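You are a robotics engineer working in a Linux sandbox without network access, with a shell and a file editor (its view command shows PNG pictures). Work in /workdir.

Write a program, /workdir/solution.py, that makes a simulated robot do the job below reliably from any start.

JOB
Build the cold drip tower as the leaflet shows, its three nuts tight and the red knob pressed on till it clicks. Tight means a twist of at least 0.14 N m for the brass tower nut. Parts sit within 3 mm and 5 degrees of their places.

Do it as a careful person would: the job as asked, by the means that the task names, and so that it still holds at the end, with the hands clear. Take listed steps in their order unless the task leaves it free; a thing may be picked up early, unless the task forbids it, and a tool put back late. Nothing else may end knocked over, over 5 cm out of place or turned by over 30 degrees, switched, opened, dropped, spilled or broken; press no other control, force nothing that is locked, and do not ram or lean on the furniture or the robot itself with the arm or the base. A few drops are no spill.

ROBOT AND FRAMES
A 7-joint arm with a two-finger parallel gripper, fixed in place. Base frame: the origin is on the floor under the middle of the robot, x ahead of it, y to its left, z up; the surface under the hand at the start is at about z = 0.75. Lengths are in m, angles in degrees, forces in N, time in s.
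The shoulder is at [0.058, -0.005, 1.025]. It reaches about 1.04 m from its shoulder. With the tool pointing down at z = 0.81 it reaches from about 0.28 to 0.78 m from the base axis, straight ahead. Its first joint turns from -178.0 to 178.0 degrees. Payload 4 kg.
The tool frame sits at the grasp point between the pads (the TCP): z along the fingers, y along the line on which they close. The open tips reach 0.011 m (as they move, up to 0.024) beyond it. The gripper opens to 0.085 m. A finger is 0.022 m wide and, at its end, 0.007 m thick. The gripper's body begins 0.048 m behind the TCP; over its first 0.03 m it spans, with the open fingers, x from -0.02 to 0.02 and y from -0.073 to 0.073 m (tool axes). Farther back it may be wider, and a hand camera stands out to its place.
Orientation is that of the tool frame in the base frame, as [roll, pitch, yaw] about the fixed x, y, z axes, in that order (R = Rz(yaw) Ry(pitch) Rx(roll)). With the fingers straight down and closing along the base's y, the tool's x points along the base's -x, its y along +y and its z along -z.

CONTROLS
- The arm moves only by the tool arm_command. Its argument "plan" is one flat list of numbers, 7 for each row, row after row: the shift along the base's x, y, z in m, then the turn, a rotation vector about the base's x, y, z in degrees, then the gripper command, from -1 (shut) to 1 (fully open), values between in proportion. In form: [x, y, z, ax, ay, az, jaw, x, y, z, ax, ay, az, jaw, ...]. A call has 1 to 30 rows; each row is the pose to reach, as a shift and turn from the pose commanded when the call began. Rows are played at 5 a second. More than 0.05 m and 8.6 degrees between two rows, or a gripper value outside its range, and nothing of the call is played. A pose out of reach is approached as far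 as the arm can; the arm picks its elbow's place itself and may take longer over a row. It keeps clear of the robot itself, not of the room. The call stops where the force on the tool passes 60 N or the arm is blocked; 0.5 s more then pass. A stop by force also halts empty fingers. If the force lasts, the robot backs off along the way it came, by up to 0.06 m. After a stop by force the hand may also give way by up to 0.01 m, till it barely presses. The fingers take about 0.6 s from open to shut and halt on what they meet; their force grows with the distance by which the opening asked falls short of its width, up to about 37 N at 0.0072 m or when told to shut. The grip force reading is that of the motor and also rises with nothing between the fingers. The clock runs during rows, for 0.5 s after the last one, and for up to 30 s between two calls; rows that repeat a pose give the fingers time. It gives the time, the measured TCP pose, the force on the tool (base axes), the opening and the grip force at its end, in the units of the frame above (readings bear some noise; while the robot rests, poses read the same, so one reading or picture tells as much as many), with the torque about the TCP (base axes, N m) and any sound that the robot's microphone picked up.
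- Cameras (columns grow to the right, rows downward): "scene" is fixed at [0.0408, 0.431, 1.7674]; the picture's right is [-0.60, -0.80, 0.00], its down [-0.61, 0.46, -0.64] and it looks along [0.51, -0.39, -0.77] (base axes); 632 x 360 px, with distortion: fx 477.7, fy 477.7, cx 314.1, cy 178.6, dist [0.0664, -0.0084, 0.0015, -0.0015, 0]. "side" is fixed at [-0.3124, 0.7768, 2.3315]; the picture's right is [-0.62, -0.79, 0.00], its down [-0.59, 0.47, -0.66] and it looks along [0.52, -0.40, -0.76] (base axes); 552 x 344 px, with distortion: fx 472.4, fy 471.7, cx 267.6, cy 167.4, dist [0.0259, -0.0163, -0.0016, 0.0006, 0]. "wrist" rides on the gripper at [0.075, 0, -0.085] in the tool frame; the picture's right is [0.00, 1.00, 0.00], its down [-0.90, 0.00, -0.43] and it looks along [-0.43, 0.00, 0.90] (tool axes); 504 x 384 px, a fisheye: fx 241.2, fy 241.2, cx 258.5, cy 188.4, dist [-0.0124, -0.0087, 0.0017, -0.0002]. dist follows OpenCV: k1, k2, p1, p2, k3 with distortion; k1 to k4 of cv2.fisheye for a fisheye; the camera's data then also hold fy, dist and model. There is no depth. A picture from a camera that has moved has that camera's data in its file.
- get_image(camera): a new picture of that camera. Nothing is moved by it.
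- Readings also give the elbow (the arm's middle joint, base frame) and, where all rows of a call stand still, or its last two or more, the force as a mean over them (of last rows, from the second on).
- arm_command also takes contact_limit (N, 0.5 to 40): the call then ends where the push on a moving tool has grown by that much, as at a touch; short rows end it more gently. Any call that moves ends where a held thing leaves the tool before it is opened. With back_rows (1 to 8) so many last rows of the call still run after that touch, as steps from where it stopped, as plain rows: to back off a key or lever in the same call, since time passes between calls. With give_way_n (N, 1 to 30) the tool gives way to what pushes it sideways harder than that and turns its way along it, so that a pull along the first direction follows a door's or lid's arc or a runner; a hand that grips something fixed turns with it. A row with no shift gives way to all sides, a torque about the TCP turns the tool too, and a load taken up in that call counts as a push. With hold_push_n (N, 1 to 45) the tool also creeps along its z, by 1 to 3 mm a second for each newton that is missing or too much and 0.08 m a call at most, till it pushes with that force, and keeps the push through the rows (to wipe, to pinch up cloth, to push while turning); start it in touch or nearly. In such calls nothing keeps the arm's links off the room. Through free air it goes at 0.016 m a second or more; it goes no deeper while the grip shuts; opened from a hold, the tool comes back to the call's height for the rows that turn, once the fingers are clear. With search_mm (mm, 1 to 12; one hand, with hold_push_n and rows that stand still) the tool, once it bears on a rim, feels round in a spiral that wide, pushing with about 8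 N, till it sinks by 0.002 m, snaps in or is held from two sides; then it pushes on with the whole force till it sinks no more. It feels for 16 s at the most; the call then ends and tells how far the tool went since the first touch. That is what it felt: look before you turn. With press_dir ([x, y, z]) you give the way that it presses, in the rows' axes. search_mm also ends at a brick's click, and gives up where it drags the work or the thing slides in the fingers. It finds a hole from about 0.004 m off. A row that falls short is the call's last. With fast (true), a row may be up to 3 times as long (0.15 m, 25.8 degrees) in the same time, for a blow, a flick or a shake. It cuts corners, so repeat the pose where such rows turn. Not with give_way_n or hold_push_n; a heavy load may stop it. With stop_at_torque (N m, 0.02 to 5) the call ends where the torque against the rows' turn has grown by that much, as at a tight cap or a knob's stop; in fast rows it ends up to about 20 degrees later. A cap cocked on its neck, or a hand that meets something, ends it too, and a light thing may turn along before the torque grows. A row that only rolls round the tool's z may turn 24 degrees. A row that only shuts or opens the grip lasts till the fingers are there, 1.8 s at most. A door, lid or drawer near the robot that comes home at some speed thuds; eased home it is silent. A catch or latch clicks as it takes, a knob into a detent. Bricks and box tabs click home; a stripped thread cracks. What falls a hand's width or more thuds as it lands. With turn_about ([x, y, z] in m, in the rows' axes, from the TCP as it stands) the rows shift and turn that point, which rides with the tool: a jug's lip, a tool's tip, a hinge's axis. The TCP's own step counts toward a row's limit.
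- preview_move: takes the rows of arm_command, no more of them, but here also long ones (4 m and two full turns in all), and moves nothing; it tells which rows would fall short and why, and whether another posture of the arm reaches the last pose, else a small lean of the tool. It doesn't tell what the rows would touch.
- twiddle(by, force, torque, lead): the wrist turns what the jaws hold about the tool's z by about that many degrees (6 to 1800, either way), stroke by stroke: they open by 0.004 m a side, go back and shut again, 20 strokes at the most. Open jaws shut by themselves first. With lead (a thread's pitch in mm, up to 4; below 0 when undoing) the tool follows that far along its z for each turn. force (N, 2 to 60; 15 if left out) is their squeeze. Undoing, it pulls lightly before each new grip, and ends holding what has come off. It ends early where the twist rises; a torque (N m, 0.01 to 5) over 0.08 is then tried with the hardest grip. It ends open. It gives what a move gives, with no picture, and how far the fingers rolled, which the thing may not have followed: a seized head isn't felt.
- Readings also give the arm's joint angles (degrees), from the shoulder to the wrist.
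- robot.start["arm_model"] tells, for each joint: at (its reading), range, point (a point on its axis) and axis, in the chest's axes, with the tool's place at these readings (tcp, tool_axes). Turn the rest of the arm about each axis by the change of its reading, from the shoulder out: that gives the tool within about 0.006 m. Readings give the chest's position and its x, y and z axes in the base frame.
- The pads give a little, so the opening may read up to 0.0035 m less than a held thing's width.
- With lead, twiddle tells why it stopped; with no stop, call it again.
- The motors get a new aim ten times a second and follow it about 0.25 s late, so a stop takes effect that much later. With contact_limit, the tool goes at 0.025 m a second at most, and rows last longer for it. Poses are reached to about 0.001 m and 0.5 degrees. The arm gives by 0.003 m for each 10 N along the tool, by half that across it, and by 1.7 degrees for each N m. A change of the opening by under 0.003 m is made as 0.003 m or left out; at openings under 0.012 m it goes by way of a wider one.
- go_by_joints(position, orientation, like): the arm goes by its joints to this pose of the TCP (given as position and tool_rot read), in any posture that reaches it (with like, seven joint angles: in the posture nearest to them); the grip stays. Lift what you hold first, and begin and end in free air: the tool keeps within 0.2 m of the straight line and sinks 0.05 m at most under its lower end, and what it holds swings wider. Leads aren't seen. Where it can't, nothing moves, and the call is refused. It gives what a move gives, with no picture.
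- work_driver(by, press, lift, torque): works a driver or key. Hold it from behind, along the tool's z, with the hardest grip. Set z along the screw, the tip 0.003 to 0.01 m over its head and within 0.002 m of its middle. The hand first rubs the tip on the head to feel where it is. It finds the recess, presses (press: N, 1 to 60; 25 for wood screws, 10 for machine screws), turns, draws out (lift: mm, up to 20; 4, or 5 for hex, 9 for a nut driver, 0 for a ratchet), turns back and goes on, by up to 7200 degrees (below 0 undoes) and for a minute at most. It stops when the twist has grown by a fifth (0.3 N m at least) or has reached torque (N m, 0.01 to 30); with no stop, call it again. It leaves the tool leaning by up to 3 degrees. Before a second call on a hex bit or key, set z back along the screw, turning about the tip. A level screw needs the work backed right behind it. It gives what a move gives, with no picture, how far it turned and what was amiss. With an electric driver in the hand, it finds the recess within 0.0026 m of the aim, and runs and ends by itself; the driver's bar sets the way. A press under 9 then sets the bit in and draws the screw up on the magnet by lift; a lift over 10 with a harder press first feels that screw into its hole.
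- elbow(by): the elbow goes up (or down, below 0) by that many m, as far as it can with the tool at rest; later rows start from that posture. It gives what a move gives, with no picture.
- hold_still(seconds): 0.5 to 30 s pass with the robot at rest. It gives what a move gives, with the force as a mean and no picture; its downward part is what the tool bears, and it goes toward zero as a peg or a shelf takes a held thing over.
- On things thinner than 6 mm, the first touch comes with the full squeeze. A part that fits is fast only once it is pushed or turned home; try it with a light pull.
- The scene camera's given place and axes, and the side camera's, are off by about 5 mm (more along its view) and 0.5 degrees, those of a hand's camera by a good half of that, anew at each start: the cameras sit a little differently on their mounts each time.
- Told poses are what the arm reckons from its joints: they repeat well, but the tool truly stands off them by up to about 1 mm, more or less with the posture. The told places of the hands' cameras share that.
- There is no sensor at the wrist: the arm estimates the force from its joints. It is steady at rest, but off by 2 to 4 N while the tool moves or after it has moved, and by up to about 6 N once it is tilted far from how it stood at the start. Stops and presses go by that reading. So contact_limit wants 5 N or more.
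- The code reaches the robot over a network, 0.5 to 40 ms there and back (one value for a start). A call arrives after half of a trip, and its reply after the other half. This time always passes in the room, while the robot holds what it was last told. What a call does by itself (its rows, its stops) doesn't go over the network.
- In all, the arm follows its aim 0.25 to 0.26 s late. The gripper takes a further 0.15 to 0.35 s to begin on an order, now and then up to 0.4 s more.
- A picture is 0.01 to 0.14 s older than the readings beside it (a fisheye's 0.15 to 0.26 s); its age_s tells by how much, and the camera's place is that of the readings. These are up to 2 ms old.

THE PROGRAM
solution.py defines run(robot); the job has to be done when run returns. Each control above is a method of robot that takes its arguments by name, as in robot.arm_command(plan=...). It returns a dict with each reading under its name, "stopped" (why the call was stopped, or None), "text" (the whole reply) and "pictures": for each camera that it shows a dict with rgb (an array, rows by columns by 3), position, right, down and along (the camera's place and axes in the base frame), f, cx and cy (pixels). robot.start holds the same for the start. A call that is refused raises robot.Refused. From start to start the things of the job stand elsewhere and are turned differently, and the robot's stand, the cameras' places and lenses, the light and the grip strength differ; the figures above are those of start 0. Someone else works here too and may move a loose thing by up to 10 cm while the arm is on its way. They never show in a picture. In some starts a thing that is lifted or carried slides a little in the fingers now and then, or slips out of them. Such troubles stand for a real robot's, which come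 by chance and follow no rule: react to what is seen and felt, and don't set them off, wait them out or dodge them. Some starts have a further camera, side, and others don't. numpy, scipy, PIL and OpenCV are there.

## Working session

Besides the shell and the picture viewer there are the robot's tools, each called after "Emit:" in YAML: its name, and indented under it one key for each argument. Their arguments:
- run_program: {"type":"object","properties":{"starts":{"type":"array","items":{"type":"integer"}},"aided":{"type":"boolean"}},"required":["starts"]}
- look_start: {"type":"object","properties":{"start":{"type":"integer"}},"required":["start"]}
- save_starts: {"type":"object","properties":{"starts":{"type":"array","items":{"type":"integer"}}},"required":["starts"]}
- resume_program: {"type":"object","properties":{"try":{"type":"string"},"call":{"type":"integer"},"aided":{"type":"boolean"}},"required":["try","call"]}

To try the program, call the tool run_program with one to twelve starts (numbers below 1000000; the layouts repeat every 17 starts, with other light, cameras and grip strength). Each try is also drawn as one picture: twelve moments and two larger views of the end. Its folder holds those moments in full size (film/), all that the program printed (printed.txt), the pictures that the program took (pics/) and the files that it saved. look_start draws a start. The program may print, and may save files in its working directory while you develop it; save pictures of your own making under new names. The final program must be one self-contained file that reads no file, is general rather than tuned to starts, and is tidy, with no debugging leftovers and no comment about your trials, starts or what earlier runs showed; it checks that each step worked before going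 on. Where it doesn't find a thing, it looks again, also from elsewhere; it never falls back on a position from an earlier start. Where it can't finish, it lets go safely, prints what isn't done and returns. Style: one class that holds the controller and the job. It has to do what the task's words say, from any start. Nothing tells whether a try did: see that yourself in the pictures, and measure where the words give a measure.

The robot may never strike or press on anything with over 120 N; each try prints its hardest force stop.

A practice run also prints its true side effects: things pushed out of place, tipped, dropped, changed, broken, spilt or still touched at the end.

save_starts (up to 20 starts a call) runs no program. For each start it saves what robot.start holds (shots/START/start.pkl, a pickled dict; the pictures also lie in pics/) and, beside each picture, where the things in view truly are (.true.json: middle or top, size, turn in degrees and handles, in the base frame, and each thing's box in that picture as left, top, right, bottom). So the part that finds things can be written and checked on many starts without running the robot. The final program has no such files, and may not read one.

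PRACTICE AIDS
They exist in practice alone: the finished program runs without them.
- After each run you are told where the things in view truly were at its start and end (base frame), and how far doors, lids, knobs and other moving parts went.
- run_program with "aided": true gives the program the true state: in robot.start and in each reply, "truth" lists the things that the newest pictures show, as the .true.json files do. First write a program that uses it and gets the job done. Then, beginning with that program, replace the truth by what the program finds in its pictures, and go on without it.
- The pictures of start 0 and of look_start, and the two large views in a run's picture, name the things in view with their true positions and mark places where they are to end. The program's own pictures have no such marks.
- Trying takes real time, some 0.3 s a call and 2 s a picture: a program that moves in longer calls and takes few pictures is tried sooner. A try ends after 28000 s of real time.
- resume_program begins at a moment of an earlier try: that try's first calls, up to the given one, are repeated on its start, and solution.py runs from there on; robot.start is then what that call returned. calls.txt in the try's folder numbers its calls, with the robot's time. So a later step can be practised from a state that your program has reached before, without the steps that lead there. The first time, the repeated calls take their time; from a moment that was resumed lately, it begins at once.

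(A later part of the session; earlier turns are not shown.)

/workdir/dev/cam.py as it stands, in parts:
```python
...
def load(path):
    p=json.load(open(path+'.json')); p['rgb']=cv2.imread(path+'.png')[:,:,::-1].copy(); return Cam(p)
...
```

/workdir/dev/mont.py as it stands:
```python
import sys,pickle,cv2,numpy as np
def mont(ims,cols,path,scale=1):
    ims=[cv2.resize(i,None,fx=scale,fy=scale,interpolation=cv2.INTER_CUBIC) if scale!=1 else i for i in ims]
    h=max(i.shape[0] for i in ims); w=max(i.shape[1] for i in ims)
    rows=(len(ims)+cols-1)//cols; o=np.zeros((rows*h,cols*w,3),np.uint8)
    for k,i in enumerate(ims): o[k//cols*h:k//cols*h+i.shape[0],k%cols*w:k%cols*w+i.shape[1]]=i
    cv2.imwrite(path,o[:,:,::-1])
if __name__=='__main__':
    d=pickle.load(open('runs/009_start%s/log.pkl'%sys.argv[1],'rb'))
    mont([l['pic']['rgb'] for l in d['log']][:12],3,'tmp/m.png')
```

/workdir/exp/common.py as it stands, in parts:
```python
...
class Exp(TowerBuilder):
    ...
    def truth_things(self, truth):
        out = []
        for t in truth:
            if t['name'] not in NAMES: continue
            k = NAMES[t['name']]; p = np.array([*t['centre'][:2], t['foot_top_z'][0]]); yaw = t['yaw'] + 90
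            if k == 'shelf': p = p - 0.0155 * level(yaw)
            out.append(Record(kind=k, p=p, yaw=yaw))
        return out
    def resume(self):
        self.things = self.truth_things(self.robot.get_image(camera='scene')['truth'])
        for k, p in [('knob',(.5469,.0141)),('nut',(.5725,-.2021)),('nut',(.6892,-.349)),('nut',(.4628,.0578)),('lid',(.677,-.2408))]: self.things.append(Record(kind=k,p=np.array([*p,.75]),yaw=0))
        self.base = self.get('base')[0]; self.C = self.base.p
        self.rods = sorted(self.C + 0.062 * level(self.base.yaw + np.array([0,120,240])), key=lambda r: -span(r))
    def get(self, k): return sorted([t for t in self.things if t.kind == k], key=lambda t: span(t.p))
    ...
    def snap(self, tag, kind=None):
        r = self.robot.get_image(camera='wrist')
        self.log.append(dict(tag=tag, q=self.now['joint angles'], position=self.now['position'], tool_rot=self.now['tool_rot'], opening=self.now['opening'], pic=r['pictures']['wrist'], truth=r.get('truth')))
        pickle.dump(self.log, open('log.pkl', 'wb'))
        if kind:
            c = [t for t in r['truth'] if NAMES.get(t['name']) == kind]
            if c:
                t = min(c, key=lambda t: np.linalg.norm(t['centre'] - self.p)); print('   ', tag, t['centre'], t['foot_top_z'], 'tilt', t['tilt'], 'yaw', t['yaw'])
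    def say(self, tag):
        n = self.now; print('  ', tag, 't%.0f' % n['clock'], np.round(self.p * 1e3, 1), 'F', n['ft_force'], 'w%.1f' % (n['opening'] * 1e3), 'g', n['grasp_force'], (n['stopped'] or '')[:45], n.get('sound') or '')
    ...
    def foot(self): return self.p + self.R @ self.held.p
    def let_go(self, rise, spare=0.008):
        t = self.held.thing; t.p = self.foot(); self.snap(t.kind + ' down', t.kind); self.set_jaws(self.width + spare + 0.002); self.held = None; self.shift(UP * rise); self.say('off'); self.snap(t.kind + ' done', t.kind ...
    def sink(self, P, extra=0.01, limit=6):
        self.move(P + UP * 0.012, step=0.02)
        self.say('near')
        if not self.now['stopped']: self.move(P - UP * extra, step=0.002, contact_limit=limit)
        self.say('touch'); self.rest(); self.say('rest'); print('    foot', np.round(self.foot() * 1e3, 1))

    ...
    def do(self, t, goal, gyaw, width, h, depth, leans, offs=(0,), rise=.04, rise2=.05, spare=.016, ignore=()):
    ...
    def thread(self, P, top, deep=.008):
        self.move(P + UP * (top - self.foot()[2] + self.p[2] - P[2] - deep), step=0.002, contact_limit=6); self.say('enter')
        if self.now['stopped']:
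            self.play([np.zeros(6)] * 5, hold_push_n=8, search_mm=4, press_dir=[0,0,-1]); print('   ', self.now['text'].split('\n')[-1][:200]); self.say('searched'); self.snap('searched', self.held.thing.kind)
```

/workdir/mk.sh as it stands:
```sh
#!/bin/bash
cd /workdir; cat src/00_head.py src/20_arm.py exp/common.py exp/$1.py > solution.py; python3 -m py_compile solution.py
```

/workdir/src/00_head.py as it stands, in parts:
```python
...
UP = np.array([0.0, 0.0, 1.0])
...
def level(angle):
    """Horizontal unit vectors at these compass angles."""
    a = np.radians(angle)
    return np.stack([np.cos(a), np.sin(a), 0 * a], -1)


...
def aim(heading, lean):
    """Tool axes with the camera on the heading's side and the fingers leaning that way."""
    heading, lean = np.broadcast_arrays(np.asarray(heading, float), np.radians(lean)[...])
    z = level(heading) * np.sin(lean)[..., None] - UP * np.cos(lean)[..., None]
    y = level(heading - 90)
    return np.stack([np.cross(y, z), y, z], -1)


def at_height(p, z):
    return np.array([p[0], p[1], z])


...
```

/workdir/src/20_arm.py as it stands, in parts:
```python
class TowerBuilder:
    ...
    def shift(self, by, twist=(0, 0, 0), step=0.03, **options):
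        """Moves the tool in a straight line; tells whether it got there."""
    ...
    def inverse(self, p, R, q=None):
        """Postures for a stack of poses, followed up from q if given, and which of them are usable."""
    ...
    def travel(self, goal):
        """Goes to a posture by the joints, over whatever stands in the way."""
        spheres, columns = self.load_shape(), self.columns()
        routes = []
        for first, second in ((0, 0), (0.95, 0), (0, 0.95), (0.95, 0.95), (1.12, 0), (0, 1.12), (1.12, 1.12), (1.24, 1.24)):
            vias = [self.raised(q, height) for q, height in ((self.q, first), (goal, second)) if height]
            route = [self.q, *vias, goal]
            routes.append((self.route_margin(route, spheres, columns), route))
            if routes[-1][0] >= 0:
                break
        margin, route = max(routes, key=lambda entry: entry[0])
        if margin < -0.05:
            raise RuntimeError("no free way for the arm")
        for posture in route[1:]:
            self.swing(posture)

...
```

View /workdir/tmp/m.png

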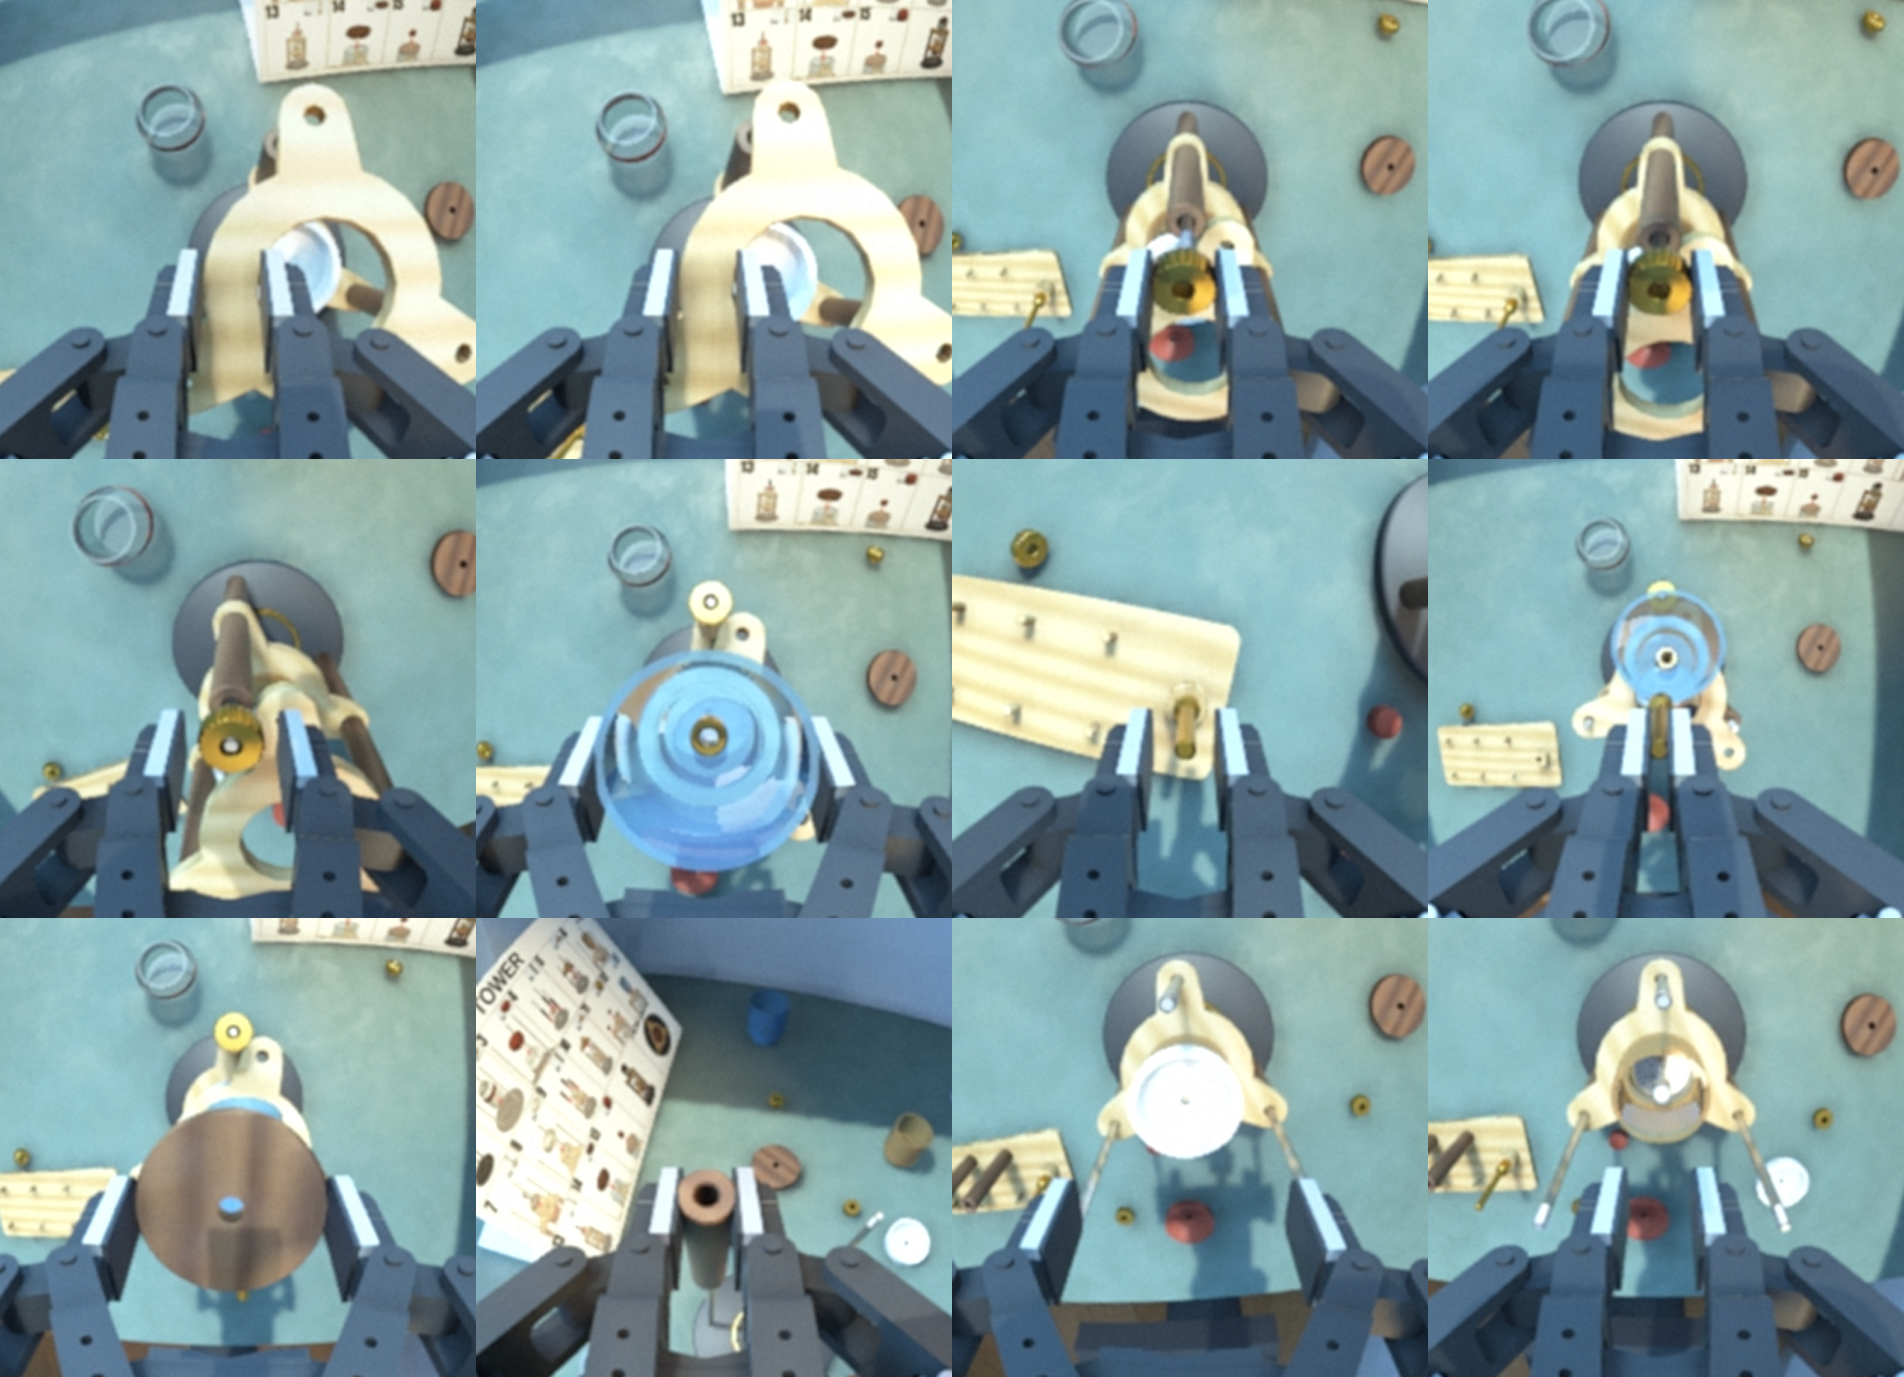

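```bash
cd /workdir
sed -i 's/if margin < -0.05:/if margin < -0.03:/' src/20_arm.py
cat > exp/e4.py <<'E'
def run(robot):
    e = Exp(robot); e.resume(); b = e.get('blue')[0]
    C = np.array([.58, -.38, .75])
    P, R = e.do(b, C, 0, .063, .064, .012, (25,30,35), rise2=.04, rise=.04); e.sink(P, .001); e.let_go(.05)
    C = [t for t in e.truth_things(e.log[-1]['truth']) if t.kind == 'blue'][0].p
    def around(tag, z):
        for h, lean, back in ((-20, 25, .0), (-20, 55, .03), (60, 20, .0)):
            R = aim(h - 15., lean); P = at_height(C, z) - back * level(h - 15.)
            e.travel(e.inverse(P[None], R[None])[0][0]); e.snap(tag)
    around('blue look', .88)
    P, R = e.do(e.get('needle')[0], at_height(C, .754) + [.0015, 0, 0], 0, .007, .092, .008, (0,), rise=.05, rise2=.085, ignore=[b]); e.sink(P, .004); e.let_go(.04, .012)
    around('needle look', .89)
    P, R = e.do(e.get('lid')[0], at_height(C, .82), 0, .063, .0145, .004, (0,), rise2=.045); e.thread(P, .853); e.sink(P, .004); e.let_go(.05)
    around('lid look', .89)
    P, R = e.do(e.get('knob')[0], at_height(C, .853), 0, .018, .0115, .008, (0,), rise2=.015, ignore=e.get('needle')); e.sink(P, .012)
    for k in range(8):
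        e.shift(-UP * .002); e.say('press'); print([k for k in e.now if k not in robot.start], e.foot().round(4))
        if 'click' in e.now['text']: print(e.now['text']); break
    e.let_go(.04); around('knob look', .9)
E
./mk.sh e4
```

```text
(no output)
```

Emit:
run_program:
  starts: [0]
  aided: true

```text
start 0: the program ran to its end; ended at 183 s after 170 calls; force stops 0; side effects: none; picture: runs/020_start0/film.png
truly, at the start (base frame, m): tower base middle [0.655, -0.029, 0.877], turned -90.0 degrees; wooden pillar middle [0.491, 0.282, 0.81], turned -86.0 degrees; wooden pillar middle [0.543, 0.285, 0.81], turned -86.0 degrees; wooden pillar middle [0.494, 0.232, 0.81], turned -86.0 degrees; ring shelf middle [0.709, 0.169, 0.756], turned 1.0 degrees; wooden pillar middle [0.546, 0.235, 0.81], turned -86.0 degrees; wooden pillar middle [0.498, 0.182, 0.81], turned -86.0 degrees; wooden pillar middle [0.55, 0.185, 0.81], turned -86.0 degrees; ring shelf middle [0.883, 0.308, 0.756], turned -63.0 degrees; banded carafe middle [0.804, 0.046, 0.785], turned 158.0 degrees; carafe funnel middle [0.446, -0.01, 0.758], turned 152.0 degrees; amber grounds glass middle [0.502, -0.301, 0.781], turned -12.0 degrees; steel filter middle [0.379, -0.431, 0.777], turned -137.0 degrees; spreader dish middle [0.492, -0.166, 0.757], turned -172.0 degrees; blue water glass middle [0.723, -0.485, 0.789], turned 110.0 degrees; valve needle middle [0.527, 0.136, 0.812], turned -86.0 degrees
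truly, at the end (base frame, m): tower base middle [0.655, -0.029, 0.877], turned -90.0 degrees; wooden pillar middle [0.491, 0.282, 0.81], turned -86.0 degrees; wooden pillar middle [0.543, 0.285, 0.81], turned -86.0 degrees; wooden pillar middle [0.494, 0.232, 0.81], turned -86.0 degrees; ring shelf middle [0.709, 0.169, 0.756], turned 1.0 degrees; wooden pillar middle [0.546, 0.235, 0.81], turned -86.0 degrees; wooden pillar middle [0.498, 0.182, 0.81], turned -86.0 degrees; wooden pillar middle [0.549, 0.186, 0.81], turned -86.0 degrees; ring shelf middle [0.883, 0.308, 0.756], turned -63.0 degrees; banded carafe middle [0.804, 0.046, 0.785], turned 158.0 degrees; carafe funnel middle [0.446, -0.01, 0.758], turned 152.0 degrees; amber grounds glass middle [0.502, -0.301, 0.781], turned -12.0 degrees; steel filter middle [0.379, -0.431, 0.777], turned -137.0 degrees; spreader dish middle [0.492, -0.166, 0.757], turned -172.0 degrees; blue water glass middle [0.583, -0.38, 0.789], turned 108.0 degrees; valve needle middle [0.583, -0.379, 0.804], turned -138.0 degrees
 0 gaps 10.5 3.4 [-21.  60.  -0.  49.   0.  71.  -3.] [-36.  54.   0.  49.  -0.  77.   0.]
   grip t100 [ 677.3 -240.8  779.3] F [-0.4, 0.0, 0.4] w63.8 g 36.8  
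   enter t109 [ 581.4 -379.7  873.1] F [0.4, -1.1, -0.8] w63.8 g 36.5  
   near t110 [ 581.8 -380.2  860.9] F [-0.2, 0.1, -0.5] w63.8 g 36.9  
   touch t112 [ 582.1 -380.5  851.4] F [-0.2, -0.6, 0.5] w63.8 g 37.2 stopped in row 8: the force on the tool chang 
   rest t113 [ 582.1 -380.6  851.4] F [0.0, -0.6, 0.3] w63.8 g 36.6  
    foot [ 582.1 -380.7  822.3]
   off t116 [ 581.8 -380.1  900.7] F [-1.2, -2.1, -1.3] w73.7 g 0.0  
      posture off [-15.   3. -21.  -0. -13.  -1.  21.] goal [-37.  37.  -0. 123.   3. -34.  -1.] [-0.04  -0.057 -0.011] [ 0.001  0.    -0.001]
      posture off [-14.   6. -40.  -1.  35.  -1. -18.] goal [-46.  53.  -0.  54. -21.  74.  97.] [-0.059 -0.068 -0.03 ] [-0.  0. -0.]
knob lean 0 gaps 3.5 18.2 [  1.  39.  -0.  96.   0.  45. -38.] [-36.  54.   0.  49.  -0.  77.   0.]
   grip t147 [546.5  13.9 778.3] F [2.2, -1.2, -0.6] w19.4 g 36.8  
   near t157 [ 582.4 -380.5  893.5] F [0.7, 0.6, 1.3] w19.4 g 37.3  
   touch t160 [ 582.9 -379.9  872.9] F [-1.2, 0.6, 2.2] w19.4 g 36.4  
   rest t161 [ 582.7 -379.7  872.9] F [-1.0, 0.2, 1.9] w19.4 g 36.6  
    foot [ 582.8 -379.8  844.4]
   press t162 [ 582.8 -379.8  872.9] F [-1.2, 0.4, 4.6] w19.4 g 37.2  
["joints allow a turn about the tool's z of"] [ 0.5829 -0.38    0.8444]
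   press t163 [ 583.  -380.   872.9] F [-1.7, 0.3, 7.2] w19.4 g 36.8  
["joints allow a turn about the tool's z of"] [ 0.5832 -0.3802  0.8444]
   press t163 [ 583.4 -380.3  872.8] F [-2.4, 0.8, 9.7] w19.4 g 36.8  
["joints allow a turn about the tool's z of"] [ 0.5836 -0.3805  0.8443]
   press t164 [ 583.5 -380.6  872.7] F [-2.2, 0.6, 12.1] w19.4 g 36.8  
["joints allow a turn about the tool's z of"] [ 0.5838 -0.3808  0.8442]
   press t165 [ 584.  -380.9  872.6] F [-2.6, 0.8, 14.4] w19.4 g 36.9  
["joints allow a turn about the tool's z of"] [ 0.5843 -0.3812  0.8441]
   press t166 [ 584.8 -381.3  872.5] F [-2.3, 0.3, 16.3] w19.4 g 36.6  
["joints allow a turn about the tool's z of"] [ 0.5852 -0.3816  0.844 ]
   press t166 [ 585.1 -381.5  872.4] F [-2.5, -0.4, 18.6] w19.4 g 37.2  
["joints allow a turn about the tool's z of"] [ 0.5856 -0.3819  0.8439]
   press t167 [ 585.2 -381.5  872.3] F [-2.7, -0.1, 19.7] w19.4 g 37.3  
["joints allow a turn about the tool's z of"] [ 0.5857 -0.3819  0.8438]
   off t170 [ 582.  -378.9  893.4] F [0.7, -1.7, -3.3] w30.0 g 0.0
```

```bash
cd /workdir; cut -c1-200 $(ls -d runs/* | tail -1)/printed.txt | grep -v "near\| off t\|held\| over "| head -42
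```

```text
blue lean 25 gaps 49.6 49.6 [-37.  65.   0.  37.  -1.  53.   3.] [-36.  40.  -0.  90.  -0.  24.   1.]
   grip t14 [ 720.2 -483.2  819.4] F [1.1, -0.1, 0.1] w63.8 g 36.7  
   touch t22 [ 578.3 -378.5  819.6] F [-0.5, -0.1, 0.7] w63.8 g 36.3  
   rest t23 [ 578.3 -378.5  819.6] F [-0.4, -0.2, 0.7] w63.8 g 36.5  
    foot [ 580.6 -380.2  749.6]
    blue down [0.582, -0.38, 0.789] [0.75, 0.828] tilt 0 yaw 108.0
    blue done [0.582, -0.38, 0.789] [0.75, 0.828] tilt 0 yaw 108.0
      posture off [-14.   5. -43.  -0.  35.  -2. -16.] goal [-45.  51.   0.  48. -21.  82.  94.] [-0.056 -0.066 -0.027] [-0.     0.001  0.   ]
needle lean 0 gaps 21.2 79.0 [16. 31.  0. 89.  0. 60. -0.] [-36.  52.   0.  42.  -0.  86.   0.]
   grip t55 [527.1 136.1 871.3] F [-1.0, 0.6, -2.8] w6.8 g 36.4  
   touch t68 [ 583.5 -380.1  863.7] F [-0.6, -0.9, -0.3] w6.8 g 36.4 stopped in row 9: the force on the tool chang 
   rest t70 [ 583.5 -380.1  863.7] F [-0.5, -0.9, -0.4] w6.8 g 36.2  
    foot [ 583.5 -380.1  754.6]
    needle down [0.584, -0.38, 0.804] [0.754, 0.854] tilt 0 yaw -138.0
    needle done [0.583, -0.379, 0.804] [0.754, 0.854] tilt 0 yaw -138.0
      posture off [-12.   4. -35.  -1.  29.  -1. -14.] goal [-45.  51.   0.  48. -20.  82.  94.] [-0.045 -0.055 -0.021] [-0.    -0.     0.001]
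lid lean 0 gaps 10.5 3.4 [-21.  60.  -0.  49.   0.  71.  -3.] [-36.  54.   0.  49.  -0.  77.   0.]
   grip t100 [ 677.3 -240.8  779.3] F [-0.4, 0.0, 0.4] w63.8 g 36.8  
   enter t109 [ 581.4 -379.7  873.1] F [0.4, -1.1, -0.8] w63.8 g 36.5  
   touch t112 [ 582.1 -380.5  851.4] F [-0.2, -0.6, 0.5] w63.8 g 37.2 stopped in row 8: the force on the tool chang 
   rest t113 [ 582.1 -380.6  851.4] F [0.0, -0.6, 0.3] w63.8 g 36.6  
    foot [ 582.1 -380.7  822.3]
      posture off [-15.   3. -21.  -0. -13.  -1.  21.] goal [-37.  37.  -0. 123.   3. -34.  -1.] [-0.04  -0.057 -0.011] [ 0.001  0.    -0.001]
      posture off [-14.   6. -40.  -1.  35.  -1. -18.] goal [-46.  53.  -0.  54. -21.  74.  97.] [-0.059 -0.068 -0.03 ] [-0.  0. -0.]
knob lean 0 gaps 3.5 18.2 [  1.  39.  -0.  96.   0.  45. -38.] [-36.  54.   0.  49.  -0.  77.   0.]
   grip t147 [546.5  13.9 778.3] F [2.2, -1.2, -0.6] w19.4 g 36.8  
   touch t160 [ 582.9 -379.9  872.9] F [-1.2, 0.6, 2.2] w19.4 g 36.4  
   rest t161 [ 582.7 -379.7  872.9] F [-1.0, 0.2, 1.9] w19.4 g 36.6  
    foot [ 582.8 -379.8  844.4]
   press t162 [ 582.8 -379.8  872.9] F [-1.2, 0.4, 4.6] w19.4 g 37.2  
["joints allow a turn about the tool's z of"] [ 0.5829 -0.38    0.8444]
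   press t163 [ 583.  -380.   872.9] F [-1.7, 0.3, 7.2] w19.4 g 36.8  
["joints allow a turn about the tool's z of"] [ 0.5832 -0.3802  0.8444]
   press t163 [ 583.4 -380.3  872.8] F [-2.4, 0.8, 9.7] w19.4 g 36.8  
["joints allow a turn about the tool's z of"] [ 0.5836 -0.3805  0.8443]
   press t164 [ 583.5 -380.6  872.7] F [-2.2, 0.6, 12.1] w19.4 g 36.8  
["joints allow a turn about the tool's z of"] [ 0.5838 -0.3808  0.8442]
   press t165 [ 584.  -380.9  872.6] F [-2.6, 0.8, 14.4] w19.4 g 36.9  
["joints allow a turn about the tool's z of"] [ 0.5843 -0.3812  0.8441]
   press t166 [ 584.8 -381.3  872.5] F [-2.3, 0.3, 16.3] w19.4 g 36.6  
["joints allow a turn about the tool's z of"] [ 0.5852 -0.3816  0.844 ]
   press t166 [ 585.1 -381.5  872.4] F [-2.5, -0.4, 18.6] w19.4 g 37.2  
```

```bash
cd /workdir; grep -n "needle done\|lid\b" runs/020_start0/printed.txt | cut -c1-150; python3 - <<'E'
import pickle,sys,glob,cv2,json
sys.path.insert(0,'dev')
from mont import mont
L=pickle.load(open('runs/020_start0/log.pkl','rb'))
T=[l['tag'] for l in L]
sel=[k for k,t in enumerate(T) if t in ('needle look','needle over','needle held','lid over','knob over','knob down','knob done')]+[T.index('blue look'),T.index('lid look')+1,T.index('lid look'),T.index('knob look')+1]
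print([T[k] for k in sel])
for l in L:
    for t in l['truth']:
        if t['name'] not in('tower base','wooden pillar','ring shelf','banded carafe','carafe funnel','amber grounds glass','steel filter','spreader dish','blue water glass','valve needle'): print(l['tag'],t)
mont([L[k]['pic']['rgb'][90:310,150:370] for k in sel],5,'tmp/m.png',1.8)
E
```

```text
23:    needle done [0.583, -0.379, 0.804] [0.754, 0.854] tilt 0 yaw -138.0
25:lid lean 0 gaps 10.5 3.4 [-21.  60.  -0.  49.   0.  71.  -3.] [-36.  54.   0.  49.  -0.  77.   0.]
['needle held', 'needle over', 'needle look', 'needle look', 'needle look', 'lid over', 'knob over', 'knob down', 'knob done', 'blue look', 'lid look', 'lid look', 'knob look']
```

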